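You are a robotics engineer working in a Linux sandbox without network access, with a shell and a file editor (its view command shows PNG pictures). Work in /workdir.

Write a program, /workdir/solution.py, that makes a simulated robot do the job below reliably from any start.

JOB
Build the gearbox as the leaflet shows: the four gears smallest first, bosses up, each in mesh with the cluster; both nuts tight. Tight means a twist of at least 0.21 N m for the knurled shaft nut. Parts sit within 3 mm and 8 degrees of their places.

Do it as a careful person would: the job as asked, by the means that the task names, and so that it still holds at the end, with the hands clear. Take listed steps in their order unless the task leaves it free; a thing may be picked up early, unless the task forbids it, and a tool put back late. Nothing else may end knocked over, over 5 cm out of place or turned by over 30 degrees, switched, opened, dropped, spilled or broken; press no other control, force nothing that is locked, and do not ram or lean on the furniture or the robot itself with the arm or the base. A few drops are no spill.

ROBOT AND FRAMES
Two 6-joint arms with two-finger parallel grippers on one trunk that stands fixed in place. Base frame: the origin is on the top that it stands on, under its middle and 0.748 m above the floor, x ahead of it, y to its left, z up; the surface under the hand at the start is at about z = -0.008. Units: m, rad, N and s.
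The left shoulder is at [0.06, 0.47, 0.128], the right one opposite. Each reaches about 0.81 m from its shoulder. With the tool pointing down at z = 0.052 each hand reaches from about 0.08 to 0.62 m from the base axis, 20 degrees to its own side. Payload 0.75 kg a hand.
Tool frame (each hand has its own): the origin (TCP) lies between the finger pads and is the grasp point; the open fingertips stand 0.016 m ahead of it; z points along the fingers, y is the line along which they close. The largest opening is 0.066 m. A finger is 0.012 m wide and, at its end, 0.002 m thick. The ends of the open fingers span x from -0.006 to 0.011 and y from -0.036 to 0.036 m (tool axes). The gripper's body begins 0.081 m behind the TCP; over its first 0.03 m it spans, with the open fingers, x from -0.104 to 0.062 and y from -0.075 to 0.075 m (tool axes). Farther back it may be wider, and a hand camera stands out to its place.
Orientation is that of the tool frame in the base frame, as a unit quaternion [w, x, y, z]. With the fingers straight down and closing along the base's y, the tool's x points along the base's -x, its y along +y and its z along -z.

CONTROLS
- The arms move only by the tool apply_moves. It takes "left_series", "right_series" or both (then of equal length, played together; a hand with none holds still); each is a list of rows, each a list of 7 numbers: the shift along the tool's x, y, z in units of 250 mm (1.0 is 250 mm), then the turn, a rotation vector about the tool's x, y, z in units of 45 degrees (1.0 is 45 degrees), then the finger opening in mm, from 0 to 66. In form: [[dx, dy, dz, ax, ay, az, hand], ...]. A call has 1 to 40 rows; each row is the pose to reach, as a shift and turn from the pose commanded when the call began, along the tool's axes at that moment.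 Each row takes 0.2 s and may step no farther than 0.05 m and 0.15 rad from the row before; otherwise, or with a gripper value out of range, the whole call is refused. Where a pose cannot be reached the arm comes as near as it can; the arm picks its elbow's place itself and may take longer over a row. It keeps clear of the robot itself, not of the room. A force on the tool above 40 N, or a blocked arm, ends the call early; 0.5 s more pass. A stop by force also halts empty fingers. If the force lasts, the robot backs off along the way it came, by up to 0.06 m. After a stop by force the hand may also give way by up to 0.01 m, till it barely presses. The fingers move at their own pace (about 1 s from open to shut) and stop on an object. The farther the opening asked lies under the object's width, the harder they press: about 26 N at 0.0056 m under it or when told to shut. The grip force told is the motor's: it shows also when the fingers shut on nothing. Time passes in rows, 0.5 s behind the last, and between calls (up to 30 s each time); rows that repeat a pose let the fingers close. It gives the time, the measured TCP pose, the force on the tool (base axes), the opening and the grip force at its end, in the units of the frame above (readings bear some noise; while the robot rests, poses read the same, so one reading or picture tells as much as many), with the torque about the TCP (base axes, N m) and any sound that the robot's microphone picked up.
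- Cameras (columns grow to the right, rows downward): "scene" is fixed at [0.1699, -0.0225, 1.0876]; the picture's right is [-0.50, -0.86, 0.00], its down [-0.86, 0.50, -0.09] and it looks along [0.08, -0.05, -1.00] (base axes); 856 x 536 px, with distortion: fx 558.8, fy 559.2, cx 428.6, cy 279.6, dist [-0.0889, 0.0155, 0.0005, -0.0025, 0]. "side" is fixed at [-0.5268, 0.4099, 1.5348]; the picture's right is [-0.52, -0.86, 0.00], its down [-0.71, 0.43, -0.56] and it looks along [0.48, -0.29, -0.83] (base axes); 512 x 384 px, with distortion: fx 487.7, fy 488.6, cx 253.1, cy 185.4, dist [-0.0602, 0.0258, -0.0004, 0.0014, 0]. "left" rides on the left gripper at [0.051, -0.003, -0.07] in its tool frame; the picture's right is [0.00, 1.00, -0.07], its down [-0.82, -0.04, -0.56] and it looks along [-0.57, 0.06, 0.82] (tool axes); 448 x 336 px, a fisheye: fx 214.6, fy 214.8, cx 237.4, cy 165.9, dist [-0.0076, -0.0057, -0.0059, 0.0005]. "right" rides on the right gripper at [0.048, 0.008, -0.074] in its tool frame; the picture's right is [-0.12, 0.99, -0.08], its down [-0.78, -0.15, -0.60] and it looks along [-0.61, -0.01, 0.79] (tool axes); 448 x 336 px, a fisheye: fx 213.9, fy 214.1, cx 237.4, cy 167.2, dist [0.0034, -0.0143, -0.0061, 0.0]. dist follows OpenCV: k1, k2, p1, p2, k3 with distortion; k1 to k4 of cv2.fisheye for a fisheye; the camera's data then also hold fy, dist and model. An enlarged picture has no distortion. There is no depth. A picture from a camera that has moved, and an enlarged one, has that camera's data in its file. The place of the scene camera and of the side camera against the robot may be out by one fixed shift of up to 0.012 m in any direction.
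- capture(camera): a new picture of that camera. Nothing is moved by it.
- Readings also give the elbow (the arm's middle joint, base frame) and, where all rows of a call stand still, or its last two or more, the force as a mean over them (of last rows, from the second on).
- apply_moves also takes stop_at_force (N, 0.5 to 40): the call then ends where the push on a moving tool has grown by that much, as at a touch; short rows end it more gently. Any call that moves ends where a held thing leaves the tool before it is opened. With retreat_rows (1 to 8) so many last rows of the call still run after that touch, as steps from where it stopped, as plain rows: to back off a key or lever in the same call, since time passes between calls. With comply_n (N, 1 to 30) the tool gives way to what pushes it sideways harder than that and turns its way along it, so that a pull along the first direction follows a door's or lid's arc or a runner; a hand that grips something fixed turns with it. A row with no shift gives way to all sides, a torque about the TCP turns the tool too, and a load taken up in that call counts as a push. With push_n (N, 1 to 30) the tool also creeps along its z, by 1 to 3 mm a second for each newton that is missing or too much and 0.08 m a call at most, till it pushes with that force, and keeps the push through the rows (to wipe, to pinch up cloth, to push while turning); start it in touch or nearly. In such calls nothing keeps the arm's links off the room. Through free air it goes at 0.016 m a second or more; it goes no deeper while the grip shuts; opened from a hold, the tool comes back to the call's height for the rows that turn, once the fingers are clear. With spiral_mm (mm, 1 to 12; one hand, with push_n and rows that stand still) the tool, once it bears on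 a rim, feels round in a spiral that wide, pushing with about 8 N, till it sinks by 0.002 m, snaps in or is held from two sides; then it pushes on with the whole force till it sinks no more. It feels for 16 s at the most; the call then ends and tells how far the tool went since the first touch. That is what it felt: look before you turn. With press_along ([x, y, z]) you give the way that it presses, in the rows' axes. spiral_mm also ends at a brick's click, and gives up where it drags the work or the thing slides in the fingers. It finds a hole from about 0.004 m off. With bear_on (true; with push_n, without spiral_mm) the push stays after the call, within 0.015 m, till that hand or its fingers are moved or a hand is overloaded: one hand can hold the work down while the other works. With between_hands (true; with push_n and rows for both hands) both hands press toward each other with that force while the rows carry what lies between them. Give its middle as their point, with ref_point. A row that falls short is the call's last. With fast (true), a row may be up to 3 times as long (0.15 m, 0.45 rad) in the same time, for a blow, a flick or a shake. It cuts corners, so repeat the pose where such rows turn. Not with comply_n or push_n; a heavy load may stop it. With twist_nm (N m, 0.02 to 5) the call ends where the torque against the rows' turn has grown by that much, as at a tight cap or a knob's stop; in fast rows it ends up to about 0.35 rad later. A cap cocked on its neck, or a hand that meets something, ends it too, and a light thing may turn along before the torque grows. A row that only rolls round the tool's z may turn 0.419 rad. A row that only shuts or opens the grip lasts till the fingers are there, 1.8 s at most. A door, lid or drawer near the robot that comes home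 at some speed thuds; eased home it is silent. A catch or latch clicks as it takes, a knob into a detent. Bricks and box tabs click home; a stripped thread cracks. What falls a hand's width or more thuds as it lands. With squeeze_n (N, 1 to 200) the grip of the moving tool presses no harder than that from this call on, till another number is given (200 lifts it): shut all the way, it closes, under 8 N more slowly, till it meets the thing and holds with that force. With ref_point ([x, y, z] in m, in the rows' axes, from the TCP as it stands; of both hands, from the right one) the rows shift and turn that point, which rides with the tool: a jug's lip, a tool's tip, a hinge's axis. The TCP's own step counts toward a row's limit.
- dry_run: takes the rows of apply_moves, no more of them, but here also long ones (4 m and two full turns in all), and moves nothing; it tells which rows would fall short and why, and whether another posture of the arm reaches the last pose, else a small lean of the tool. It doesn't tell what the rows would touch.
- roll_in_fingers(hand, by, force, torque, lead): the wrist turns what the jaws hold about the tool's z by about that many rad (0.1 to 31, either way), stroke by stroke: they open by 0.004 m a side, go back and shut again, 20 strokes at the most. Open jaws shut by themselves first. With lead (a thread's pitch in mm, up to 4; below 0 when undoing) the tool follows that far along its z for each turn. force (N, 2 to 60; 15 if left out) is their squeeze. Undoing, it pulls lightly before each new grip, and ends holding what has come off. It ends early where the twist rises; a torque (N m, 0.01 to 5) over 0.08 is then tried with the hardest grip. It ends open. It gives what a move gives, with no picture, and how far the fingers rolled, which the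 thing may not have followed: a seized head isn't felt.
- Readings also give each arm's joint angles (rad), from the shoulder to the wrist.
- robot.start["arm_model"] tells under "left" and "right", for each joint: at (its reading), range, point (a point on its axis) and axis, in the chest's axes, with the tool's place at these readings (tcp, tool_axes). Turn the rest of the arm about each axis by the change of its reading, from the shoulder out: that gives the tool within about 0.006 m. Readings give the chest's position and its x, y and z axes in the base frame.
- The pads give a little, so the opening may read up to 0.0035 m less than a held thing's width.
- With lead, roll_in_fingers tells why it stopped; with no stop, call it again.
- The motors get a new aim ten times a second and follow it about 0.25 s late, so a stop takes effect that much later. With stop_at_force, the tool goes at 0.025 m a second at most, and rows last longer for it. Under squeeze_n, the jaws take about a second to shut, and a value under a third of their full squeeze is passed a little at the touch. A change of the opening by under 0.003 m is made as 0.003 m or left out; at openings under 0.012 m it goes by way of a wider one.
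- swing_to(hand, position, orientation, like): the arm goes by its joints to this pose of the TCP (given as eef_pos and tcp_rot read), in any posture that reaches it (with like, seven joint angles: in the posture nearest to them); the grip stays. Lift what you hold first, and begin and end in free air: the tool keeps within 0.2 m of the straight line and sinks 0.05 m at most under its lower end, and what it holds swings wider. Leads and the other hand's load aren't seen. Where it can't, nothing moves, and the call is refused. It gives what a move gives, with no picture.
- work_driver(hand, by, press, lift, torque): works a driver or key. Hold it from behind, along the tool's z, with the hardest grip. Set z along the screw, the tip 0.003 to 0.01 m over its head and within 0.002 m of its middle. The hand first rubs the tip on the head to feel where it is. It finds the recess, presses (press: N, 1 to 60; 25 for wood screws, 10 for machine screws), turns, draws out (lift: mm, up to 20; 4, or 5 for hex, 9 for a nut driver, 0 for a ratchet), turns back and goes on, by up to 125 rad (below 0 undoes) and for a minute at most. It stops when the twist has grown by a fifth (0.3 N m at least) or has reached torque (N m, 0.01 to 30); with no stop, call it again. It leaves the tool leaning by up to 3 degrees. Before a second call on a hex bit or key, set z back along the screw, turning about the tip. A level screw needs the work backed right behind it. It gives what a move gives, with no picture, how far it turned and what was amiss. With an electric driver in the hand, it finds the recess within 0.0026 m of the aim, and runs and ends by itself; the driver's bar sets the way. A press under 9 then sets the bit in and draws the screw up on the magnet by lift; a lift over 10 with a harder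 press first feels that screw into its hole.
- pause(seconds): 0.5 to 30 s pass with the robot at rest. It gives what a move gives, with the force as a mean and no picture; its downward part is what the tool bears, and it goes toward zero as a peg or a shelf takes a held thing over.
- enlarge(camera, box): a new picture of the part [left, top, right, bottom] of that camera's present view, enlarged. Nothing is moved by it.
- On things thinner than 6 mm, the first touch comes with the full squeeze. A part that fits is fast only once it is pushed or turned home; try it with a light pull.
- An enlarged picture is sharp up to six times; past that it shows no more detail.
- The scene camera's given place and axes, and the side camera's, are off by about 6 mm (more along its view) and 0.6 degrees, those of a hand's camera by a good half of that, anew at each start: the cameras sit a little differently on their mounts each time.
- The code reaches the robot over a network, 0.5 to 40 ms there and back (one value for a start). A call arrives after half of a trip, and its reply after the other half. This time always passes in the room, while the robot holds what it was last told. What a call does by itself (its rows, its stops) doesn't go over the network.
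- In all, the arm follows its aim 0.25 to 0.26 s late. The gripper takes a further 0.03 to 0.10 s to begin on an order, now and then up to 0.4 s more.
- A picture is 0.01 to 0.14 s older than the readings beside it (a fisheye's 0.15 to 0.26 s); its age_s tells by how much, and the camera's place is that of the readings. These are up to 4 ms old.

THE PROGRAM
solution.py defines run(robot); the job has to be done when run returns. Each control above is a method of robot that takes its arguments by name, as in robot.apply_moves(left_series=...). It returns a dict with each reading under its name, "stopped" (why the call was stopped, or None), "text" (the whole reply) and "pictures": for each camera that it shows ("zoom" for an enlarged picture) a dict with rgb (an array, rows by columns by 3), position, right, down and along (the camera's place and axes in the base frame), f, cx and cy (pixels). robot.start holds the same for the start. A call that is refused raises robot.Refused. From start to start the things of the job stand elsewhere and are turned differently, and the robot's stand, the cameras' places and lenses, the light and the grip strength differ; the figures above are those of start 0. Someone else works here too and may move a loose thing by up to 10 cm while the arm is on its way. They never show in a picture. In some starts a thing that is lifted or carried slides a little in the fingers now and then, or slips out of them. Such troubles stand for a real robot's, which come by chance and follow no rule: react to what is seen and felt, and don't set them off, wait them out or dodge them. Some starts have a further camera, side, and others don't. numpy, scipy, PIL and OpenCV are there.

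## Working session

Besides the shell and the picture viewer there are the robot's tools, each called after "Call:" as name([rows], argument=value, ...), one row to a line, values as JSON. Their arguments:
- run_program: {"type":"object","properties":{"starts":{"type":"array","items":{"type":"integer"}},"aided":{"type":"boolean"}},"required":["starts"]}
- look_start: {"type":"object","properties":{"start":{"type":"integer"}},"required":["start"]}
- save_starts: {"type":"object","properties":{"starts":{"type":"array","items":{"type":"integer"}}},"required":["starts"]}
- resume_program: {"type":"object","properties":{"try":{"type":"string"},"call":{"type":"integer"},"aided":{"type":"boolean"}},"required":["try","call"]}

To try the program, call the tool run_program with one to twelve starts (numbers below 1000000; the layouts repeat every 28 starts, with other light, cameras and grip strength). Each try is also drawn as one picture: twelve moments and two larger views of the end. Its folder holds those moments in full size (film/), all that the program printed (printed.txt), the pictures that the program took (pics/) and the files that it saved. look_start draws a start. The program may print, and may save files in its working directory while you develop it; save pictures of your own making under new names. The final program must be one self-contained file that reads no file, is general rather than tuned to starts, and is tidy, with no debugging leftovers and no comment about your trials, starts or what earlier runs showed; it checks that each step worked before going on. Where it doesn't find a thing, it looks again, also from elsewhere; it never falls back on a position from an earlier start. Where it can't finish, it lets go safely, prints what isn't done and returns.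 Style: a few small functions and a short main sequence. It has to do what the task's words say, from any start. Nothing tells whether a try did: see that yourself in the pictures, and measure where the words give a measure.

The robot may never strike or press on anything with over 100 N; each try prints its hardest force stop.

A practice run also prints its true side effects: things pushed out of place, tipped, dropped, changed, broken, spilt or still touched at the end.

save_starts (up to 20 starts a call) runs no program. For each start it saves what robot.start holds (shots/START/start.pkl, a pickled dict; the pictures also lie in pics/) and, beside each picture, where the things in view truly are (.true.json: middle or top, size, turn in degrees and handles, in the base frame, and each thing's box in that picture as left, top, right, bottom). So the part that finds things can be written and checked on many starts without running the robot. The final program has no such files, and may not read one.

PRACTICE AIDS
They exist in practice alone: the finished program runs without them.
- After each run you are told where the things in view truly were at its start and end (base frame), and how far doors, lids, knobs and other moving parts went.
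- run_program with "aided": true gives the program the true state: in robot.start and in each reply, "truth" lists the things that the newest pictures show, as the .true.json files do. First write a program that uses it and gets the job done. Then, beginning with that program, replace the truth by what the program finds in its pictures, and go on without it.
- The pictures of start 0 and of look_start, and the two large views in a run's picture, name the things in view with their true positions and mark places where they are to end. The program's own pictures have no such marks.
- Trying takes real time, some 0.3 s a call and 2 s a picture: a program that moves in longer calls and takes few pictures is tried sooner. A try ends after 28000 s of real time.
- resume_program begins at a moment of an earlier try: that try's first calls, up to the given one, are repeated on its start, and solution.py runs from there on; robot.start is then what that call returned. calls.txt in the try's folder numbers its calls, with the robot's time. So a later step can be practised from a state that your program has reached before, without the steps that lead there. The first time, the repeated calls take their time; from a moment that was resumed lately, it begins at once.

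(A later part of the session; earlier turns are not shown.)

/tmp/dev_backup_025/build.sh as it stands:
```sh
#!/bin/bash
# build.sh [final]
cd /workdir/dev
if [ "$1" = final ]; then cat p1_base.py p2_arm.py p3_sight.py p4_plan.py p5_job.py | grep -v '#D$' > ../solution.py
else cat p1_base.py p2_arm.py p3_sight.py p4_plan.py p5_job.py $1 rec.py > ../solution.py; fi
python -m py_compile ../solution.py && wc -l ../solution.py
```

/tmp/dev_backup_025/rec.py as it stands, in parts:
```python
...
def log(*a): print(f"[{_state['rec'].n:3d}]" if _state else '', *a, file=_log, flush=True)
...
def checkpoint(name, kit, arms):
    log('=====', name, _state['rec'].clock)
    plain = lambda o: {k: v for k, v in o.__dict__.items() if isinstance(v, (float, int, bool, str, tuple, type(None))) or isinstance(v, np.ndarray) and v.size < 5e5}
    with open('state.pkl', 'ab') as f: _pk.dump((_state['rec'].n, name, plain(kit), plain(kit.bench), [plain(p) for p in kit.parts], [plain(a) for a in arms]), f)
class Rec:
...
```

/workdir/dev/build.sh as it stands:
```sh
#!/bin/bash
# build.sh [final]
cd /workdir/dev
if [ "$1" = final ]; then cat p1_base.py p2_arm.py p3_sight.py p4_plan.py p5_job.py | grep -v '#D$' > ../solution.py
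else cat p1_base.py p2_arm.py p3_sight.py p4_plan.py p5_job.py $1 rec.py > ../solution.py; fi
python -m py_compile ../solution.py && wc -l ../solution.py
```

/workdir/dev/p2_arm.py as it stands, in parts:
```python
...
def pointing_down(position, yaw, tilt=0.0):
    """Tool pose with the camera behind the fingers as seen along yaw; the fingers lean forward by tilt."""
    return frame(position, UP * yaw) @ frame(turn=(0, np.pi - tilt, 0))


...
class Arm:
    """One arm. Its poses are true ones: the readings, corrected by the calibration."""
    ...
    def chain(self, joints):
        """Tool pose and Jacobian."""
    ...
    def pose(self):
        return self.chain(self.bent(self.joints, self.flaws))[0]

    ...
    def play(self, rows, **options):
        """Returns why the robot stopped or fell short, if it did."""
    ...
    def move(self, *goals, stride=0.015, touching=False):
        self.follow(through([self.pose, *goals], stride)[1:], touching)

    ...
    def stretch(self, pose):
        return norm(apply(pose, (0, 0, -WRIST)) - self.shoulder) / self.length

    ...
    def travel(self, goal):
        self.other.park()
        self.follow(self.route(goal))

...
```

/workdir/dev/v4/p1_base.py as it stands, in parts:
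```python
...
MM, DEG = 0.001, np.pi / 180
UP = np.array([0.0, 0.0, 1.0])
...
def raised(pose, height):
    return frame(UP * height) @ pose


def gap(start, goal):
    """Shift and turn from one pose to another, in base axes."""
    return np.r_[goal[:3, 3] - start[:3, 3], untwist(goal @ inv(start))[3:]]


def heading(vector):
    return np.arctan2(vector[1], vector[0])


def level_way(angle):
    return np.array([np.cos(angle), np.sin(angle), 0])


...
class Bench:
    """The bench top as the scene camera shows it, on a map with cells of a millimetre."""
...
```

Call:
run_program(starts=[76,79,55,32,51,42], aided=true)

```text
start 76: the program ran to its end; ended at 1262 s after 616 calls; force stops 0; side effects: none; picture: runs/034_start76/film.png
truly, at the start (base frame, m): bronze washer middle [0.278, 0.248, 0.03], turned -92.0 degrees; spacer collar middle [0.139, -0.11, 0.0], turned 44.0 degrees; black shim middle [0.277, 0.2, 0.03], turned -92.0 degrees; stepped gear cluster middle [0.326, 0.088, 0.035], turned -136.0 degrees; smallest gear middle [0.451, -0.471, 0.002], turned 104.0 degrees; small gear middle [0.157, 0.275, 0.002], turned -43.0 degrees; large gear middle [0.123, -0.254, 0.002], turned 53.0 degrees; largest gear middle [0.291, -0.343, 0.002], turned 87.0 degrees; bearing bridge middle [0.361, 0.214, -0.001], turned 67.0 degrees; knurled shaft nut middle [0.444, -0.307, 0.0], turned 179.0 degrees; knurled shaft nut middle [0.067, -0.067, 0.0], turned -8.0 degrees; leaflet middle [0.599, -0.13, 0.13], turned -90.0 degrees; throttle slide middle [0.408, 0.372, 0.032], turned -67.0 degrees; knurled tower cap middle [0.274, 0.363, 0.009], turned -105.0 degrees; red choke plunger middle [0.408, 0.421, 0.028], turned -92.0 degrees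; silver pilot jet middle [0.432, 0.458, 0.025], turned -107.0 degrees
truly, at the end (base frame, m): bronze washer middle [0.285, -0.068, 0.016], turned -104.0 degrees; spacer collar middle [0.283, -0.126, 0.021], turned 24.0 degrees; black shim middle [0.277, 0.2, 0.03], turned -92.0 degrees; stepped gear cluster middle [0.285, -0.068, 0.059], turned 171.0 degrees; smallest gear middle [0.451, -0.471, 0.002], turned 104.0 degrees; small gear middle [0.157, 0.275, 0.002], turned -43.0 degrees; large gear middle [0.123, -0.254, 0.002], turned 53.0 degrees; largest gear middle [0.291, -0.343, 0.002], turned 87.0 degrees; bearing bridge middle [0.361, 0.214, -0.001], turned 67.0 degrees; knurled shaft nut middle [0.444, -0.307, 0.0], turned 179.0 degrees; knurled shaft nut middle [0.067, -0.067, 0.0], turned -8.0 degrees; orange air filter middle [0.25, 0.502, 0.017], turned -110.0 degrees; red fibre gasket middle [0.312, 0.948, 0.02], turned -92.0 degrees; float chamber lid middle [0.365, 0.857, 0.001], turned -92.0 degrees; slide spring middle [0.366, 0.559, 0.006], turned -98.0 degrees

start 79: the program ran to its end; ended at 2365 s after 1070 calls; force stops 0; side effects: none; picture: runs/034_start79/film.png
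truly, at the start (base frame, m): bronze washer middle [0.209, 0.214, 0.034], turned -86.0 degrees; spacer collar middle [0.147, 0.147, 0.004], turned -142.0 degrees; black shim middle [0.211, 0.164, 0.034], turned -90.0 degrees; stepped gear cluster middle [0.255, 0.053, 0.039], turned 112.0 degrees; smallest gear middle [0.37, -0.531, 0.006], turned -67.0 degrees; small gear middle [0.268, -0.377, 0.006], turned -10.0 degrees; large gear middle [0.433, 0.176, 0.006], turned -39.0 degrees; largest gear middle [0.098, -0.312, 0.006], turned 110.0 degrees; bearing bridge middle [0.064, -0.11, 0.003], turned -69.0 degrees; knurled shaft nut middle [0.478, -0.383, 0.004], turned 19.0 degrees; knurled shaft nut middle [0.331, -0.124, 0.004], turned 96.0 degrees; knurled tower cap middle [0.225, 0.302, 0.013], turned -82.0 degrees; throttle slide middle [0.327, 0.344, 0.038], turned -61.0 degrees; leaflet middle [0.532, -0.1, 0.126], turned -69.0 degrees; red choke plunger middle [0.322, 0.396, 0.034], turned -86.0 degrees; orange air filter middle [0.17, 0.372, 0.022], turned -63.0 degrees
truly, at the end (base frame, m): bronze washer middle [0.111, -0.079, -0.002], turned -32.0 degrees; spacer collar middle [0.249, -0.159, 0.025], turned 163.0 degrees; black shim middle [0.211, 0.164, 0.034], turned -90.0 degrees; stepped gear cluster middle [0.245, -0.1, 0.061], turned 97.0 degrees; smallest gear middle [0.37, -0.531, 0.006], turned -67.0 degrees; small gear middle [0.268, -0.377, 0.006], turned -10.0 degrees; large gear middle [0.433, 0.176, 0.006], turned -39.0 degrees; largest gear middle [0.098, -0.312, 0.006], turned 110.0 degrees; bearing bridge middle [0.064, -0.11, 0.003], turned -69.0 degrees; knurled shaft nut middle [0.478, -0.383, 0.004], turned 19.0 degrees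; knurled shaft nut middle [0.331, -0.124, 0.004], turned 96.0 degrees; red fibre gasket middle [0.178, 0.913, 0.024], turned -86.0 degrees; float chamber lid middle [0.239, 0.827, 0.004], turned -86.0 degrees; blue fuel union middle [0.302, 0.855, 0.003], turned 124.0 degrees; brass main jet middle [0.316, 0.5, 0.028], turned -86.0 degrees; leaflet middle [0.469, 0.667, 0.126], turned -86.0 degrees
the bronze washer could not be put in its place: it is not on its shaft

start 55: the program ran to its end; ended at 1357 s after 840 calls; force stops 0; side effects: none; picture: runs/034_start55/film.png
truly, at the start (base frame, m): bronze washer middle [0.28, 0.225, 0.031], turned -97.0 degrees; spacer collar middle [0.1, 0.037, 0.003], turned 67.0 degrees; black shim middle [0.275, 0.178, 0.031], turned -97.0 degrees; stepped gear cluster middle [0.173, 0.28, 0.037], turned -14.0 degrees; smallest gear middle [0.095, -0.209, 0.004], turned 142.0 degrees; small gear middle [0.455, 0.147, 0.004], turned 94.0 degrees; large gear middle [0.427, -0.478, 0.004], turned -36.0 degrees; largest gear middle [0.27, -0.318, 0.004], turned 171.0 degrees; bearing bridge middle [0.308, 0.051, 0.002], turned -30.0 degrees; knurled shaft nut middle [0.224, -0.429, 0.003], turned -118.0 degrees; knurled shaft nut middle [0.401, -0.071, 0.003], turned -103.0 degrees; leaflet middle [0.533, -0.166, 0.128], turned -97.0 degrees; throttle slide middle [0.42, 0.337, 0.035], turned -72.0 degrees; knurled tower cap middle [0.318, 0.362, 0.011], turned -134.0 degrees; red choke plunger middle [0.425, 0.386, 0.031], turned -97.0 degrees
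truly, at the end (base frame, m):

start 32: the program crashed; ended at 1911 s after 804 calls; force stops 0; side effects: gb washer on the floor; picture: runs/034_start32/film.png
truly, at the start (base frame, m): bronze washer middle [0.238, 0.353, 0.026], turned -92.0 degrees; spacer collar middle [0.2, 0.167, -0.003], turned -2.0 degrees; black shim middle [0.236, 0.305, 0.026], turned -92.0 degrees; stepped gear cluster middle [0.106, 0.176, 0.031], turned -103.0 degrees; smallest gear middle [0.234, -0.218, -0.001], turned 105.0 degrees; small gear middle [0.37, 0.289, -0.001], turned -160.0 degrees; large gear middle [0.216, -0.418, -0.001], turned -98.0 degrees; largest gear middle [0.128, -0.138, -0.001], turned 125.0 degrees; bearing bridge middle [0.007, 0.238, -0.004], turned 114.0 degrees; knurled shaft nut middle [0.225, -0.129, -0.003], turned -70.0 degrees; knurled shaft nut middle [0.329, -0.017, -0.003], turned 27.0 degrees; leaflet middle [0.544, -0.018, 0.126], turned -84.0 degrees; throttle slide middle [0.368, 0.471, 0.031], turned -67.0 degrees; knurled tower cap middle [0.242, 0.493, 0.006], turned -39.0 degrees; red choke plunger middle [0.369, 0.523, 0.027], turned -92.0 degrees
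truly, at the end (base frame, m): bronze washer middle [-0.922, 0.525, -0.749], turned -114.0 degrees; spacer collar middle [0.261, 0.19, 0.003], turned 35.0 degrees; black shim middle [0.236, 0.305, 0.026], turned -92.0 degrees; stepped gear cluster middle [0.106, 0.176, 0.031], turned -103.0 degrees; smallest gear middle [0.234, -0.218, -0.001], turned 105.0 degrees; small gear middle [0.37, 0.289, -0.001], turned -160.0 degrees; large gear middle [0.216, -0.418, -0.001], turned -98.0 degrees; largest gear middle [0.128, -0.138, -0.001], turned 125.0 degrees; bearing bridge middle [0.007, 0.238, -0.004], turned 114.0 degrees; knurled shaft nut middle [0.225, -0.129, -0.003], turned -70.0 degrees; knurled shaft nut middle [0.329, -0.017, -0.003], turned 27.0 degrees; orange air filter middle [0.254, 0.611, 0.015], turned -70.0 degrees; leaflet middle [0.544, -0.018, 0.126], turned -84.0 degrees; slide spring middle [0.288, 0.668, 0.003], turned -52.0 degrees; brass main jet middle [0.373, 0.628, 0.022], turned -92.0 degrees; silver pilot jet middle [0.371, 0.575, 0.024], turned -92.0 degrees
the bronze washer could not be put in its place: it is nowhere to be seen
Traceback (most recent call last):
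  File "solution.py", line 1698, in run
    checkpoint(part.name, kit, arms)
    ~~~~~~~~~~^^^^^^^^^^^^^^^^^^^^^^
  File "solution.py", line 1720, in checkpoint
    with open('state.pkl', 'ab') as f: _pk.dump((_state['rec'].n, name, plain(kit), plain(kit.bench), [plain(p) for p in kit.parts], [plain(a) for a in arms]), f)
                                       ~~~~~~~~^^^^^^^^^^^^^^^^^^^^^^^^^^^^^^^^^^^^^^^^^^^^^^^^^^^^^^^^^^^^^^^^^^^^^^^^^^^^^^^^^^^^^^^^^^^^^^^^^^^^^^^^^^^^^^^^^^^
_pickle.PicklingError: Can't pickle <class '<run_path>.Grip'>: import of module '<run_path>' failed

start 51: the program crashed; ended at 1539 s after 805 calls; force stops 3, the hardest at 48 N; side effects: none; picture: runs/034_start51/film.png
truly, at the start (base frame, m): bronze washer middle [0.209, 0.214, 0.034], turned -86.0 degrees; spacer collar middle [0.147, 0.147, 0.004], turned -142.0 degrees; black shim middle [0.211, 0.164, 0.034], turned -90.0 degrees; stepped gear cluster middle [0.255, 0.053, 0.039], turned 112.0 degrees; smallest gear middle [0.37, -0.531, 0.006], turned -67.0 degrees; small gear middle [0.268, -0.377, 0.006], turned -10.0 degrees; large gear middle [0.433, 0.176, 0.006], turned -39.0 degrees; largest gear middle [0.098, -0.312, 0.006], turned 110.0 degrees; bearing bridge middle [0.064, -0.11, 0.003], turned -69.0 degrees; knurled shaft nut middle [0.478, -0.383, 0.004], turned 19.0 degrees; knurled shaft nut middle [0.331, -0.124, 0.004], turned 96.0 degrees; leaflet middle [0.532, -0.1, 0.126], turned -69.0 degrees; knurled tower cap middle [0.225, 0.302, 0.013], turned -82.0 degrees; throttle slide middle [0.327, 0.344, 0.038], turned -61.0 degrees; red choke plunger middle [0.322, 0.396, 0.034], turned -86.0 degrees; orange air filter middle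 [0.17, 0.372, 0.022], turned -63.0 degrees
truly, at the end (base frame, m): bronze washer middle [0.245, -0.1, 0.02], turned -101.0 degrees; spacer collar middle [0.249, -0.158, 0.025], turned 159.0 degrees; black shim middle [0.211, 0.164, 0.034], turned -90.0 degrees; stepped gear cluster middle [0.255, 0.053, 0.039], turned 112.0 degrees; smallest gear middle [0.37, -0.531, 0.006], turned -67.0 degrees; small gear middle [0.268, -0.377, 0.006], turned -10.0 degrees; large gear middle [0.433, 0.176, 0.006], turned -39.0 degrees; largest gear middle [0.098, -0.312, 0.006], turned 110.0 degrees; bearing bridge middle [0.064, -0.11, 0.003], turned -69.0 degrees; knurled shaft nut middle [0.478, -0.383, 0.004], turned 19.0 degrees; knurled shaft nut middle [0.331, -0.124, 0.004], turned 96.0 degrees; brass main jet middle [0.316, 0.5, 0.028], turned -86.0 degrees; leaflet middle [0.469, 0.667, 0.126], turned -86.0 degrees; slide spring middle [0.239, 0.462, 0.009], turned -41.0 degrees; white plug middle [0.556, -0.813, 0.003], turned -86.0 degrees; silver pilot jet middle [0.319, 0.448, 0.03], turned -86.0 degrees
the spacer collar could not be put in its place: it is not between the fingers
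Traceback (most recent call last):
  File "solution.py", line 1698, in run
    checkpoint(part.name, kit, arms)
    ~~~~~~~~~~^^^^^^^^^^^^^^^^^^^^^^
  File "solution.py", line 1720, in checkpoint
    with open('state.pkl', 'ab') as f: _pk.dump((_state['rec'].n, name, plain(kit), plain(kit.bench), [plain(p) for p in kit.parts], [plain(a) for a in arms]), f)
                                       ~~~~~~~~^^^^^^^^^^^^^^^^^^^^^^^^^^^^^^^^^^^^^^^^^^^^^^^^^^^^^^^^^^^^^^^^^^^^^^^^^^^^^^^^^^^^^^^^^^^^^^^^^^^^^^^^^^^^^^^^^^^
_pickle.PicklingError: Can't pickle <class '<run_path>.Grip'>: import of module '<run_path>' failed

start 42: the program ran to its end; ended at 874 s after 507 calls; force stops 3, the hardest at 60 N; side effects: none; picture: runs/034_start42/film.png
truly, at the start (base frame, m): bronze washer middle [0.265, 0.195, 0.029], turned -91.0 degrees; spacer collar middle [0.36, -0.103, -0.001], turned -12.0 degrees; black shim middle [0.264, 0.145, 0.029], turned -91.0 degrees; stepped gear cluster middle [0.276, 0.028, 0.035], turned 31.0 degrees; smallest gear middle [0.161, -0.343, 0.001], turned -120.0 degrees; small gear middle [0.484, -0.495, 0.001], turned 6.0 degrees; large gear middle [0.465, 0.172, 0.001], turned 146.0 degrees; largest gear middle [0.313, -0.531, 0.001], turned -172.0 degrees; bearing bridge middle [0.163, 0.019, -0.002], turned 63.0 degrees; knurled shaft nut middle [0.377, 0.015, -0.001], turned -131.0 degrees; knurled shaft nut middle [0.401, 0.098, -0.001], turned -95.0 degrees; throttle slide middle [0.393, 0.322, 0.029], turned -66.0 degrees; knurled tower cap middle [0.339, 0.287, 0.007], turned -95.0 degrees; red choke plunger middle [0.393, 0.369, 0.026], turned -91.0 degrees; silver pilot jet middle [0.394, 0.417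, 0.023], turned -91.0 degrees; leaflet middle [0.535, -0.209, 0.129], turned -90.0 degrees
truly, at the end (base frame, m): bronze washer middle [0.276, -0.12, 0.015], turned -145.0 degrees; spacer collar middle [0.274, -0.179, 0.021], turned -108.0 degrees; black shim middle [0.264, 0.145, 0.029], turned -91.0 degrees; stepped gear cluster middle [0.276, -0.12, 0.059], turned 26.0 degrees; smallest gear middle [0.161, -0.343, 0.001], turned -120.0 degrees; small gear middle [0.484, -0.495, 0.001], turned 6.0 degrees; large gear middle [0.465, 0.172, 0.001], turned 146.0 degrees; largest gear middle [0.313, -0.531, 0.001], turned -172.0 degrees; bearing bridge middle [0.163, 0.019, -0.002], turned 63.0 degrees; knurled shaft nut middle [0.377, 0.015, -0.001], turned -131.0 degrees; knurled shaft nut middle [0.401, 0.098, -0.001], turned -95.0 degrees; orange air filter middle [0.238, 0.45, 0.015], turned -98.0 degrees; slide spring middle [0.298, 0.485, 0.006], turned -144.0 degrees
```

```bash
cd /workdir/dev
cat > q29.py <<'E'
import re,sys,glob
for f in sorted(glob.glob('/workdir/runs/'+sys.argv[1]+'*/log.txt')):
    print('#####',f.split('/')[-2]); o=[]
    for l in open(f):
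        n=l[1:l.index(']')].strip(); t=l[l.index(']')+1:].strip(); nums=lambda s:[float(x) for x in re.findall(r'-?\d+\.\d*',s)]
        if t.startswith(('plan','held','=====')):
            if o: print(re.sub(' +',' ',' '.join(o)))
            o=[]
        if t.startswith('plan'): print(n,re.sub(r' \d+ \(.*\)','',t[:t.index('[')])+'t%d'%nums(t[t.index('['):])[0],'' if 'None' in t else 'relay')
        if t.startswith('held'): o=[f"   @{n} {t[5:]}"]
        if t.startswith('sink') and 'caught' in t: o.append('%.0f'%nums(t)[2])
        if t.startswith('SETBACK'): o.append('SB:'+('left tool' if 'left the tool' in t else t[8:28]))
        if t.startswith('RESULT'): o.append(t[9:])
        if t.startswith('seat'): o.append('seat%.1f'%nums(t)[3])
        if t.startswith('pinch'): o.append('pinch')
    print(' '.join(o))
E
python q29.py 034
```

```text
##### 034_start32
71 plan bronze washer left t10 
 @82 0.57 w -3.0 [0.6 1. 2.5] True
 @99 0.46 w -3.5 [ 4.1 0.9 -0.4] SB:left tool SB:it is not on its sha SB:it is nowhere to be SB:it is nowhere to be 
501 plan bronze washer left t10 
 @512 0.33 w -2.2 [-8.9 1.5 3.2] True SB:it is not between th
540 plan bronze washer left t10 
SB:it is not where it w SB:it is nowhere to be SB:it is nowhere to be 

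##### 034_start42
64 plan bronze washer left t30 
 @76 0.52 w -1.6 [-0.7 0.7 1.8] True
 @87 0.39 w -1.6 [ 8.9 1.4 -0.7] 108 True
 @110 0.21 w -3.0 [0.9 0.6 4.1] SB:it sits askew in the
116 plan bronze washer left t30 
SB:it is not between th
146 plan bronze washer left t30 
 @159 0.54 w -1.6 [-3.4 0.9 -9.1] 93 True
 @175 0.53 w -1.6 [-3.4 0.8 -7.6] 87 True
 @194 0.30 w -1.6 [-1.1 1.1 -4.5] SB:it sits askew in the
200 plan bronze washer left t30 
 @211 0.56 w -1.6 [-0.8 1.1 -9.3] 110 True seat0.5
243 plan spacer collar right t10 
 @256 0.62 w -1.4 [ 0.7 -0.2 0.3] True
 @278 0.55 w -1.1 [ 1.9 -0.1 -3.6] 79 75 True
 @293 0.48 w -1.1 [ 0.6 -0.5 3.5] 87 True
 @310 0.52 w -1.1 [ 1.7 -0.3 3.6] True SB:it is not between th
331 plan spacer collar right t10 
 @344 0.63 w -1.1 [-2.2 -0.1 1.2] 81 26 True seat0.0
372 plan gear cluster right t10 
 @385 0.75 w -1.1 [-0.5 0. 3.5 0.1 -1.3] 111 112 112 112 112 112 112 112 112 112 112 113 112 112 False SB:it catches on its sh
429 plan gear cluster right t0 
 @440 0.63 w -1.1 [-1.3 -0.2 4.1 0. -0.7] 94 True
   @463 0.64 w -1.1 [-0.1  0.1  5.7  0.1 -2. ] 95 95 95 95 95 95 95 95 95 95 95 95 95 95 False SB:it catches on its sh seat1.9
##### 034_start51
64 plan bronze washer left t20 
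 @80 0.57 w -2.0 [1.6 0.4 2.5] 93 94 True
 @107 0.59 w -1.6 [2.8 0.8 1.9] 108 108 106 104 108 119 133 152 164 178 196 209 219 241 False SB:it catches on its sh
145 plan bronze washer left t20 
 @156 0.52 w -1.6 [ 0.9 0.7 -6.8] 111 111 True
 @171 0.51 w -1.6 [ 1.5 0.7 -7.4] 94 94 True
 @186 0.51 w -1.6 [ 2.8 0.6 -8.1] 110 89 87 82 50 True seat0.3
226 plan spacer collar right t30 
 @239 0.66 w -1.3 [ 0.6 0.5 -0.1] 86 84 76 True
 @256 0.38 w -1.7 [ 2.6 0.4 -0.4] 73 True
 @272 0.39 w -1.7 [ 2.1 0.4 -0.1] 87 True
 @292 0.42 w -1.3 [ 5.1 -0.1 -1.4] 93 85 85 85 85 85 85 85 85 85 85 85 85 85 False SB:it catches on its sh seat73.8 pinch pinch seat75.8 pinch pinch SB:it is not on its sha SB:it is nowhere to be SB:it is nowhere to be SB:it is not where it w SB:it is not between th SB:it is not between th SB:it is not between th

##### 034_start55
64 plan bronze washer left t20 
 @76 0.58 w -1.6 [ 1.3 0.8 -1.5] 89 89 88 88 True
 @95 0.46 w -1.6 [-2.6 1. 3.5] True
 @115 0.47 w -1.6 [-2.5 0.7 3.1] True
 @136 0.32 w -1.6 [3.9 1.4 2.5] SB:left tool SB:it is not on its sha
169 plan bronze washer left t30 
 @182 0.47 w -1.6 [ 1.4 1. -9. ] 105 105 105 105 105 104 103 102 102 101 100 100 98 97 False SB:it catches on its sh
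224 plan bronze washer right t10 
SB:it is not where it w
247 plan bronze washer left t20 
SB:left tool
280 plan bronze washer left t30 
SB:it is not between th
310 plan bronze washer left t30 
 @323 0.47 w -1.6 [ 2.4 0.9 -8.7] True seat0.0
489 plan spacer collar right t0 
 @505 0.62 w -1.1 [-0.2 0.7 -3.4] True
 @519 0.59 w -1.1 [ 0.3 0.8 -4.4] 72 70 True
 @535 0.45 w -1.1 [ 0.4 0.6 -1.1] True
 @549 0.51 w -1.1 [-1.1 0.7 1.6] 72 71 True
 @570 0.45 w -1.1 [1.4 0.7 0.2] 88 87 86 84 57 57 56 55 54 54 54 53 53 53 False SB:it catches on its sh SB:it is not on its sha
644 plan spacer collar right t30 
 @655 0.64 w -1.1 [ 1.5 1. -1.3] 79 75 74 73 72 70 True seat-2.6
692 plan gear cluster left t30 
 @704 0.57 w -0.9 [ 0.9 0.7 -1.6 0.3 -0.3] True
 @722 0.53 w -0.9 [-0. 0.7 -1.6 0.2 0.8] 105 105 105 105 105 105 105 105 105 104 104 104 104 105 False SB:it catches on its sh
760 plan gear cluster left t30 
 @771 0.53 w -1.3 [ 0.3 0.8 -1.6 0. -0.4] 106 106 106 106 106 106 106 106 105 105 105 105 105 105 False SB:it catches on its sh
809 plan gear cluster left t30 
   @820 0.59 w -1.3 [ 0.9  1.   0.3  0.2 -0.5] SB:left tool seat0.6
##### 034_start76
64 plan bronze washer left t20 
 @76 0.56 w -1.3 [ 0.6 0.7 -1.8] True
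 @91 0.55 w -1.3 [ 1.2 0.6 -1.2] 106 106 104 101 101 103 103 101 102 102 101 101 100 99 False SB:it catches on its sh
131 plan bronze washer left t20 
 @142 0.54 w -1.5 [ 2. 0.7 -7. ] 107 107 107 107 107 107 107 107 106 106 101 102 101 99 False SB:it catches on its sh
187 plan bronze washer left t20 
 @198 0.52 w -1.5 [ 3.5 0.4 -7.1] 102 102 101 102 102 102 102 102 102 102 102 102 102 102 False SB:it catches on its sh seat-0.5
247 plan spacer collar right t10 
 @261 0.51 w -1.0 [-0.8 0.3 0.5] 77 77 77 76 76 75 74 True
 @286 0.37 w -1.0 [-0.2 0.4 0. ] True
 @299 0.53 w -1.0 [-1.9 0.6 2.5] 82 True
 @312 0.51 w -1.0 [-2.5 0.3 3.3] 75 75 73 True
 @331 0.39 w -1.2 [-2.8 0.4 5.1] True seat-1.3
352 plan gear cluster left t30 
SB:it is not where it w
375 plan gear cluster left t30 
 @386 0.52 w -1.1 [ 1.5 -0.2 1.4 -0.3 -0.4] True
 @397 0.51 w -1.1 [ 1.3 0.4 2.1 -0.2 -0.2] 106 106 106 106 106 105 105 105 105 105 105 105 105 105 False SB:it catches on its sh
445 plan gear cluster left t30 
 @456 0.49 w -1.1 [ 0.1 0. -0.6 -0.2 -0.3] 106 106 106 106 106 106 106 106 106 105 106 105 105 105 False SB:it catches on its sh
502 plan gear cluster left t30 
 @515 0.50 w -1.1 [ 1.2 -0. -0.5 -0.3 -0.3] 89 89 True
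 @533 0.57 w -1.1 [ 2.3 0.4 -0.1 -0.2 -1.3] 106 106 106 106 106 106 106 106 106 106 106 105 105 106 False SB:it catches on its sh
577 plan gear cluster left t30 
   @590 0.52 w -1.1 [ 1.9  0.5 -0.2 -0.  -0.6] True seat0.6
##### 034_start79
64 plan bronze washer left t20 
 @76 0.58 w -1.4 [-1.2 0.4 1.5] 93 True
 @95 0.40 w -1.7 [ 7.4 1. -5.5] True
 @109 0.33 w -3.5 [-3.3 0.7 -0.1] SB:left tool SB:it is not on its sha SB:it is nowhere to be SB:it is nowhere to be SB:it is nowhere to be SB:it is nowhere to be 
674 plan bronze washer right t10 
 @686 0.59 w -1.4 [ 3.6 0.4 -3.8] 104 100 100 98 98 True
 @713 0.37 w -1.9 [ 5.7 -0. -1. ] SB:left tool SB:it is not on its sha
729 plan spacer collar right t20 
 @742 0.52 w -1.2 [-1.4 0.5 1. ] 94 82 True
 @757 0.36 w -1.4 [2.5 1.5 0.5] 78 74 76 True
 @776 0.32 w -1.4 [-2.6 0.9 4.9] 84 True
 @789 0.43 w -1.2 [-1.8 -0.1 6.2] 83 True
 @804 0.38 w -1.4 [4.7 2. 3.1] True SB:it is not on its sha
854 plan spacer collar right t30 
 @865 0.61 w -1.2 [-0.4 0.4 -1.9] 83 79 78 77 77 75 74 73 True seat-1.1
905 plan gear cluster right t10 
 @916 0.62 w -1.0 [-3. 0.4 5. -0.3 -0.4] 112 112 112 112 112 112 112 112 111 112 112 112 112 112 False SB:it catches on its sh
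954 plan gear cluster right t0 
 @965 0.56 w -1.3 [-1.4 -0. 4.1 -0.2 -0.3] 95 95 95 94 94 94 94 94 93 93 93 93 True
 @1010 0.54 w -1.3 [-1.4 -0.2 6.9 -0.3 -0.6] 94 95 95 94 True
 @1029 0.51 w -1.3 [-1. -0.3 6.2 -0.5 -0.4] 94 94 94 True
   @1046 0.52 w -1.3 [-1.  -0.3  6.9 -0.5 -0.8] 95 True seat-2.2
```

```bash
cd /workdir/dev && sed -i "s/if isinstance(v, (float, int, bool, str, tuple, type(None)))/if isinstance(v, (float, int, bool, str, type(None)))/" rec.py && cat > exp11.py <<'E'


def run(robot):
    robot = Rec(robot)
    bench = Bench(robot)
    arms = left, right = Arm(robot, 'left', bench), Arm(robot, 'right', bench)
    left.other, right.other = right, left
    for arm, place, tilt in ((left, (0.25, -0.03, 0.24), 20), (right, (0.27, -0.1, 0.24), 0)):
        bearing = heading(place - arm.shoulder); b = level_way(bearing); T = np.array([b, np.cross(UP, b), UP])
        home = pointing_down(place, bearing, tilt * DEG)
        def down(): return -UP @ arm.chain(arm.joints)[0][:3, :3]
        def axis(): return np.cross(UP, b) @ arm.chain(arm.joints)[0][:3, :3]
        tests = {
            'rows12': lambda: arm.play([np.r_[down() * d * MM, 0, 0, 0] for d in (6, 12, 12)]),
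            'rows3': lambda: arm.play([np.r_[down() * d * MM, 0, 0, 0] for d in (3, 3)]),
            'rows1': lambda: arm.play([np.r_[down() * d * MM, 0, 0, 0] for d in (1, 1)]),
            'many12': lambda: arm.play([np.r_[down() * d * MM, 0, 0, 0] for d in np.arange(1, 25) / 2]),
            'force12': lambda: arm.play([np.r_[down() * d * MM, 0, 0, 0] for d in (6, 12, 12)], stop_at_force=40),
            'ref': lambda: arm.play([np.r_[0, 0, 0, axis() * d] for d in (.012, .024, .024)], ref_point=(-0.5 * b @ arm.chain(arm.joints)[0][:3, :3]).tolist()),
            'push': lambda: arm.play(np.zeros((2, 6)), push_n=1, press_along=down().tolist()),
        }
        for name, test in tests.items():
            D = []
            try:
                for rep in range(3):
                    arm.travel(raised(home, 25 * MM)); arm.move(home)
                    for k in range(5):
                        p = arm.pose; c = robot.clock; test(); D.append(T @ gap(p, arm.pose)[:3] * 1e3)
                        if name == 'push': log(D[-1], robot.clock - c, robot.last['text'][:200].replace('\n', ' '))
                        if arm.pose[2, 3] < 0.2: break
            except robot.Refused: pass
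            if D: log(arm.side, name, len(D), np.round(np.mean(D, 0), 2).tolist(), np.round(np.std(D, 0), 2).tolist())
E
./build.sh exp11.py
```

```text
1734 ../solution.py
```

Call:
run_program(starts=[79], aided=true)

```text
start 79: the program ran to its end; ended at 444 s after 278 calls; force stops 0; side effects: none; picture: runs/035_start79/film.png
truly, at the start (base frame, m): bronze washer middle [0.209, 0.214, 0.034], turned -86.0 degrees; spacer collar middle [0.147, 0.147, 0.004], turned -142.0 degrees; black shim middle [0.211, 0.164, 0.034], turned -90.0 degrees; stepped gear cluster middle [0.255, 0.053, 0.039], turned 112.0 degrees; smallest gear middle [0.37, -0.531, 0.006], turned -67.0 degrees; small gear middle [0.268, -0.377, 0.006], turned -10.0 degrees; large gear middle [0.433, 0.176, 0.006], turned -39.0 degrees; largest gear middle [0.098, -0.312, 0.006], turned 110.0 degrees; bearing bridge middle [0.064, -0.11, 0.003], turned -69.0 degrees; knurled shaft nut middle [0.478, -0.383, 0.004], turned 19.0 degrees; knurled shaft nut middle [0.331, -0.124, 0.004], turned 96.0 degrees; knurled tower cap middle [0.225, 0.302, 0.013], turned -82.0 degrees; throttle slide middle [0.327, 0.344, 0.038], turned -61.0 degrees; leaflet middle [0.532, -0.1, 0.126], turned -69.0 degrees; red choke plunger middle [0.322, 0.396, 0.034], turned -86.0 degrees; orange air filter middle [0.17, 0.372, 0.022], turned -63.0 degrees
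truly, at the end (base frame, m): bronze washer middle [0.209, 0.214, 0.034], turned -86.0 degrees; spacer collar middle [0.147, 0.147, 0.004], turned -142.0 degrees; black shim middle [0.211, 0.164, 0.034], turned -90.0 degrees; stepped gear cluster middle [0.255, 0.053, 0.039], turned 112.0 degrees; smallest gear middle [0.37, -0.531, 0.006], turned -67.0 degrees; small gear middle [0.268, -0.377, 0.006], turned -10.0 degrees; large gear middle [0.433, 0.176, 0.006], turned -39.0 degrees; largest gear middle [0.098, -0.312, 0.006], turned 110.0 degrees; bearing bridge middle [0.064, -0.11, 0.003], turned -69.0 degrees; knurled shaft nut middle [0.478, -0.383, 0.004], turned 19.0 degrees; knurled shaft nut middle [0.331, -0.124, 0.004], turned 96.0 degrees; leaflet middle [0.532, -0.1, 0.126], turned -69.0 degrees; red fibre gasket middle [0.178, 0.913, 0.024], turned -86.0 degrees; float chamber lid middle [0.239, 0.827, 0.004], turned -86.0 degrees; blue fuel union middle [0.302, 0.855, 0.003], turned 124.0 degrees; brass main jet middle [0.316, 0.5, 0.028], turned -86.0 degrees
```

```bash
cd /workdir/runs && cat 035_start79/log.txt | cut -c1-300
```

```text
[ 19] left rows12 12 [0.11, -0.0, -11.61] [0.65, 0.2, 1.1]
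[ 40] left rows3 15 [0.13, 0.06, -2.85] [0.37, 0.19, 0.84]
[ 61] left rows1 15 [0.05, -0.0, -0.65] [0.4, 0.18, 0.85]
[ 79] left many12 12 [-0.01, -0.04, -11.86] [0.4, 0.17, 1.36]
[ 97] left force12 12 [-0.04, -0.06, -11.77] [0.5, 0.16, 0.96]
[118] left ref 15 [-0.78, 0.08, -7.95] [0.79, 0.53, 3.88]
[121] [-0.1  0.1 -0.5] 1.0 clock: 201.2 left_eef_pos: [0.2504, -0.03, 0.2393] left_tcp_rot: [0.141, 0.559, 0.811, -0.098] left_force: [8.5, -23.1, 9.1] left_mean force: [8.45, -23.64, 8.92] left_ft_torque: [0.32, 0.19, -0.02] l
[122] [-0.  -0.1 -1.7] 0.9000000000000057 clock: 202.1 left_eef_pos: [0.2503, -0.03, 0.2376] left_tcp_rot: [0.141, 0.559, 0.811, -0.098] left_force: [9.1, -23.4, 8.7] left_mean force: [8.57, -23.02, 8.89] left_ft_torque: [0.32, 0.15, 0.0] lef
[123] [ 0.1 -0.1 -1.4] 0.9000000000000057 clock: 203.0 left_eef_pos: [0.2502, -0.0301, 0.2362] left_tcp_rot: [0.141, 0.559, 0.811, -0.098] left_force: [9.0, -23.8, 10.0] left_mean force: [8.63, -22.86, 8.38] left_ft_torque: [0.3, 0.19, 0.02] 
[124] [ 0.3  0.1 -1.6] 0.9000000000000057 clock: 203.9 left_eef_pos: [0.2504, -0.0303, 0.2346] left_tcp_rot: [0.141, 0.559, 0.811, -0.098] left_force: [7.8, -22.6, 8.4] left_mean force: [9.03, -22.71, 8.79] left_ft_torque: [0.31, 0.19, -0.03]
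[125] [-0.4 -0.1 -1.9] 1.0 clock: 204.9 left_eef_pos: [0.2502, -0.03, 0.2327] left_tcp_rot: [0.14, 0.559, 0.811, -0.098] left_force: [8.9, -23.3, 8.0] left_mean force: [9.01, -22.91, 8.48] left_ft_torque: [0.3, 0.2, 0.01] left_
[128] [ 0.2 -0.4 -1.5] 1.0 clock: 208.7 left_eef_pos: [0.2502, -0.0286, 0.2428] left_tcp_rot: [0.147, 0.557, 0.811, -0.1] left_force: [9.3, -22.4, 9.4] left_mean force: [9.17, -22.89, 8.94] left_ft_torque: [0.32, 0.13, -0.01] l
[129] [ 0.3  0.1 -1.7] 0.9000000000000057 clock: 209.6 left_eef_pos: [0.2504, -0.0288, 0.2411] left_tcp_rot: [0.147, 0.557, 0.811, -0.1] left_force: [9.3, -22.7, 9.0] left_mean force: [9.27, -22.26, 8.8] left_ft_torque: [0.27, 0.18, -0.06] le
[130] [-0.2  0.2 -1.7] 0.9000000000000057 clock: 210.5 left_eef_pos: [0.2505, -0.0285, 0.2394] left_tcp_rot: [0.147, 0.557, 0.811, -0.1] left_force: [9.3, -22.9, 9.2] left_mean force: [9.33, -22.68, 8.73] left_ft_torque: [0.33, 0.21, -0.03] l
[131] [-0.4 -0.1 -1.3] 0.9000000000000057 clock: 211.4 left_eef_pos: [0.2503, -0.0282, 0.2381] left_tcp_rot: [0.147, 0.557, 0.811, -0.1] left_force: [9.8, -23.3, 8.3] left_mean force: [9.25, -22.7, 8.66] left_ft_torque: [0.32, 0.15, -0.01] le
[132] [ 0.2 -0.2 -1.1] 1.0 clock: 212.4 left_eef_pos: [0.2502, -0.0284, 0.237] left_tcp_rot: [0.147, 0.557, 0.811, -0.1] left_force: [9.3, -22.5, 8.9] left_mean force: [9.34, -22.55, 8.65] left_ft_torque: [0.34, 0.14, -0.04] le
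[135] [-0.5 -0.1 -1.4] 1.0 clock: 216.2 left_eef_pos: [0.2493, -0.0284, 0.2423] left_tcp_rot: [0.147, 0.559, 0.81, -0.102] left_force: [8.6, -22.9, 8.8] left_mean force: [8.68, -22.54, 8.82] left_ft_torque: [0.36, 0.05, 0.0] le
[136] [ 0.4 -0.   0. ] 0.9000000000000057 clock: 217.1 left_eef_pos: [0.2494, -0.0288, 0.2423] left_tcp_rot: [0.148, 0.559, 0.81, -0.103] left_force: [8.1, -22.1, 8.7] left_mean force: [8.29, -22.46, 8.92] left_ft_torque: [0.36, 0.06, -0.06] 
[137] [-0.2 -0.2 -2.5] 0.9000000000000057 clock: 218.0 left_eef_pos: [0.2491, -0.0287, 0.2398] left_tcp_rot: [0.147, 0.559, 0.81, -0.103] left_force: [8.7, -22.0, 9.3] left_mean force: [8.69, -22.76, 8.69] left_ft_torque: [0.4, 0.04, 0.02] le
[138] [ 0.1  0.2 -2.4] 0.9000000000000057 clock: 218.9 left_eef_pos: [0.2493, -0.0287, 0.2374] left_tcp_rot: [0.147, 0.559, 0.81, -0.103] left_force: [8.6, -22.8, 9.2] left_mean force: [9.37, -22.61, 8.63] left_ft_torque: [0.3, 0.05, -0.01] l
[139] [-0.  -0.1 -1.1] 1.0 clock: 219.9 left_eef_pos: [0.2492, -0.0287, 0.2363] left_tcp_rot: [0.147, 0.559, 0.81, -0.103] left_force: [8.0, -23.1, 9.1] left_mean force: [9.39, -22.59, 8.52] left_ft_torque: [0.31, 0.05, -0.01] 
[139] left push 15 [-0.03, -0.05, -1.45] [0.25, 0.16, 0.62]
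[158] right rows12 12 [-0.21, 0.22, -11.96] [0.52, 0.41, 0.88]
[179] right rows3 15 [0.17, 0.06, -2.95] [0.37, 0.38, 0.73]
[200] right rows1 15 [-0.04, 0.06, -0.77] [0.38, 0.24, 0.65]
[218] right many12 12 [-0.06, -0.05, -11.82] [0.35, 0.39, 0.78]
[236] right force12 12 [0.01, 0.03, -11.69] [0.7, 0.18, 0.79]
[257] right ref 15 [-0.82, 0.1, -9.15] [0.63, 0.26, 3.16]
[260] [-0.6 -0.1 -1. ] 1.0 clock: 425.0 left_eef_pos: [0.12, 0.739, 0.3193] left_tcp_rot: [0.0, -0.609, 0.793, 0.002] left_force: [-0.8, -8.6, -9.5] left_mean force: [-1.02, -8.48, -9.67] left_ft_torque: [0.26, -0.13, -0.06] le
[261] [ 0.4 -0.  -0.3] 0.8999999999999773 clock: 425.9 left_eef_pos: [0.12, 0.739, 0.3193] left_tcp_rot: [0.0, -0.609, 0.793, 0.002] left_force: [-0.9, -8.6, -8.9] left_mean force: [-1.15, -8.63, -9.37] left_ft_torque: [0.25, -0.09, -0.07] le
[262] [-0.1 -0.2 -2. ] 0.9000000000000341 clock: 426.8 left_eef_pos: [0.12, 0.739, 0.3193] left_tcp_rot: [0.0, -0.609, 0.793, 0.002] left_force: [-0.5, -8.7, -9.7] left_mean force: [-1.11, -8.68, -9.49] left_ft_torque: [0.28, -0.13, -0.05] le
[263] [ 0.2  0.  -0.3] 0.8999999999999773 clock: 427.7 left_eef_pos: [0.12, 0.739, 0.3193] left_tcp_rot: [0.0, -0.609, 0.793, 0.002] left_force: [-1.5, -8.4, -8.6] left_mean force: [-1.23, -8.58, -9.79] left_ft_torque: [0.24, -0.1, 0.01] left
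[264] [ 0.2  0.1 -0.9] 1.0 clock: 428.7 left_eef_pos: [0.12, 0.739, 0.3193] left_tcp_rot: [0.0, -0.609, 0.793, 0.002] left_force: [-1.5, -9.7, -8.5] left_mean force: [-0.96, -8.75, -9.48] left_ft_torque: [0.29, -0.15, -0.08] le
[267] [-0.6  0.  -0.8] 1.0 clock: 432.5 left_eef_pos: [0.12, 0.739, 0.3193] left_tcp_rot: [0.0, -0.609, 0.793, 0.002] left_force: [-0.6, -8.1, -9.8] left_mean force: [-1.14, -8.78, -9.23] left_ft_torque: [0.26, -0.14, -0.05] le
[268] [ 0.2  0.  -0.2] 0.8999999999999773 clock: 433.4 left_eef_pos: [0.12, 0.739, 0.3193] left_tcp_rot: [0.0, -0.609, 0.793, 0.002] left_force: [-1.7, -9.0, -10.0] left_mean force: [-1.15, -8.5, -9.26] left_ft_torque: [0.28, -0.16, -0.02] le
[269] [ 0.3 -0.1 -0.7] 0.9000000000000341 clock: 434.3 left_eef_pos: [0.12, 0.739, 0.3193] left_tcp_rot: [0.0, -0.609, 0.793, 0.002] left_force: [0.0, -9.1, -8.3] left_mean force: [-1.09, -8.51, -9.47] left_ft_torque: [0.28, -0.12, -0.08] lef
[270] [-0.6 -0.1 -1.9] 0.8999999999999773 clock: 435.2 left_eef_pos: [0.12, 0.739, 0.3193] left_tcp_rot: [0.0, -0.609, 0.793, 0.002] left_force: [-1.4, -8.5, -10.7] left_mean force: [-1.06, -8.64, -9.01] left_ft_torque: [0.28, -0.17, -0.05] l
[271] [ 0.3 -0.1 -1.3] 1.0 clock: 436.2 left_eef_pos: [0.12, 0.739, 0.3193] left_tcp_rot: [0.0, -0.609, 0.793, 0.002] left_force: [-1.2, -8.4, -10.1] left_mean force: [-0.63, -8.95, -9.7] left_ft_torque: [0.24, -0.1, -0.05] lef
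[274] [-0.1  0.3 -1. ] 1.0 clock: 440.0 left_eef_pos: [0.12, 0.739, 0.3193] left_tcp_rot: [0.0, -0.609, 0.793, 0.002] left_force: [-2.0, -9.0, -9.8] left_mean force: [-0.67, -8.59, -9.21] left_ft_torque: [0.25, -0.09, -0.03] le
[275] [ 0.3 -0.1 -0.2] 0.8999999999999773 clock: 440.9 left_eef_pos: [0.12, 0.739, 0.3193] left_tcp_rot: [0.0, -0.609, 0.793, 0.002] left_force: [-1.9, -8.5, -8.3] left_mean force: [-1.03, -8.68, -9.31] left_ft_torque: [0.26, -0.1, -0.08] lef
[276] [-0.7  0.1 -1.7] 0.9000000000000341 clock: 441.8 left_eef_pos: [0.12, 0.739, 0.3193] left_tcp_rot: [0.0, -0.609, 0.793, 0.002] left_force: [-0.9, -8.6, -9.0] left_mean force: [-0.95, -8.94, -9.08] left_ft_torque: [0.28, -0.11, -0.04] le
[277] [ 0.2  0.  -0.2] 0.8999999999999773 clock: 442.7 left_eef_pos: [0.12, 0.739, 0.3193] left_tcp_rot: [0.0, -0.609, 0.793, 0.002] left_force: [-2.2, -8.1, -9.8] left_mean force: [-1.08, -8.89, -9.24] left_ft_torque: [0.27, -0.16, -0.05] le
[278] [ 0.3 -0.2 -0.8] 1.0 clock: 443.7 left_eef_pos: [0.12, 0.739, 0.3193] left_tcp_rot: [0.0, -0.609, 0.793, 0.002] left_force: [-1.4, -9.1, -8.6] left_mean force: [-1.2, -8.57, -9.21] left_ft_torque: [0.26, -0.13, -0.04] lef
[278] right push 15 [-0.03, -0.03, -0.89] [0.39, 0.11, 0.59]
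```

```bash
cd /workdir/dev && cat > exp12.py <<'E'


def run(robot):
    robot = Rec(robot)
    bench = Bench(robot)
    arms = left, right = Arm(robot, 'left', bench), Arm(robot, 'right', bench)
    left.other, right.other = right, left
    for arm, place, tilt in ((left, (0.25, -0.05, 0.2), 20), (right, (0.27, -0.1, 0.2), 0)):
        bearing = heading(place - arm.shoulder); b = level_way(bearing); T = np.array([b, np.cross(UP, b), UP])
        home = pointing_down(place, bearing, tilt * DEG)
        arm.travel(raised(home, 25 * MM)); arm.move(home)
        for way in ([0, 0, -15], [0, 10, -15], [0, 0, -2]):
            way = np.r_[way, 0, 0, 0] * MM
            log(arm.side, way * 1e3)
            for rep in range(12):
                arm.play([way / 2, way, way]); arm.play([-way / 2, -way, -way])
                log(T @ gap(home, arm.pose)[:3] * 1e3, np.round(arm.joints * 1e3, 1).tolist())
E
./build.sh exp12.py
```

```text
1719 ../solution.py
```

Call:
run_program(starts=[79], aided=true)

```text
start 79: the program ran to its end; ended at 187 s after 150 calls; force stops 0; side effects: none; picture: runs/036_start79/film.png
truly, at the start (base frame, m): bronze washer middle [0.209, 0.214, 0.034], turned -86.0 degrees; spacer collar middle [0.147, 0.147, 0.004], turned -142.0 degrees; black shim middle [0.211, 0.164, 0.034], turned -90.0 degrees; stepped gear cluster middle [0.255, 0.053, 0.039], turned 112.0 degrees; smallest gear middle [0.37, -0.531, 0.006], turned -67.0 degrees; small gear middle [0.268, -0.377, 0.006], turned -10.0 degrees; large gear middle [0.433, 0.176, 0.006], turned -39.0 degrees; largest gear middle [0.098, -0.312, 0.006], turned 110.0 degrees; bearing bridge middle [0.064, -0.11, 0.003], turned -69.0 degrees; knurled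 shaft nut middle [0.478, -0.383, 0.004], turned 19.0 degrees; knurled shaft nut middle [0.331, -0.124, 0.004], turned 96.0 degrees; knurled tower cap middle [0.225, 0.302, 0.013], turned -82.0 degrees; throttle slide middle [0.327, 0.344, 0.038], turned -61.0 degrees; leaflet middle [0.532, -0.1, 0.126], turned -69.0 degrees; red choke plunger middle [0.322, 0.396, 0.034], turned -86.0 degrees; orange air filter middle [0.17, 0.372, 0.022], turned -63.0 degrees
truly, at the end (base frame, m): bronze washer middle [0.209, 0.214, 0.034], turned -86.0 degrees; spacer collar middle [0.147, 0.147, 0.004], turned -142.0 degrees; black shim middle [0.211, 0.164, 0.034], turned -90.0 degrees; stepped gear cluster middle [0.255, 0.053, 0.039], turned 112.0 degrees; smallest gear middle [0.37, -0.531, 0.006], turned -67.0 degrees; small gear middle [0.268, -0.377, 0.006], turned -10.0 degrees; large gear middle [0.433, 0.176, 0.006], turned -39.0 degrees; largest gear middle [0.098, -0.312, 0.006], turned 110.0 degrees; bearing bridge middle [0.064, -0.11, 0.003], turned -69.0 degrees; knurled shaft nut middle [0.478, -0.383, 0.004], turned 19.0 degrees; knurled shaft nut middle [0.331, -0.124, 0.004], turned 96.0 degrees; leaflet middle [0.532, -0.1, 0.126], turned -69.0 degrees; red fibre gasket middle [0.178, 0.913, 0.024], turned -86.0 degrees; float chamber lid middle [0.239, 0.827, 0.004], turned -86.0 degrees; blue fuel union middle [0.302, 0.855, 0.003], turned 124.0 degrees; brass main jet middle [0.316, 0.5, 0.028], turned -86.0 degrees
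```

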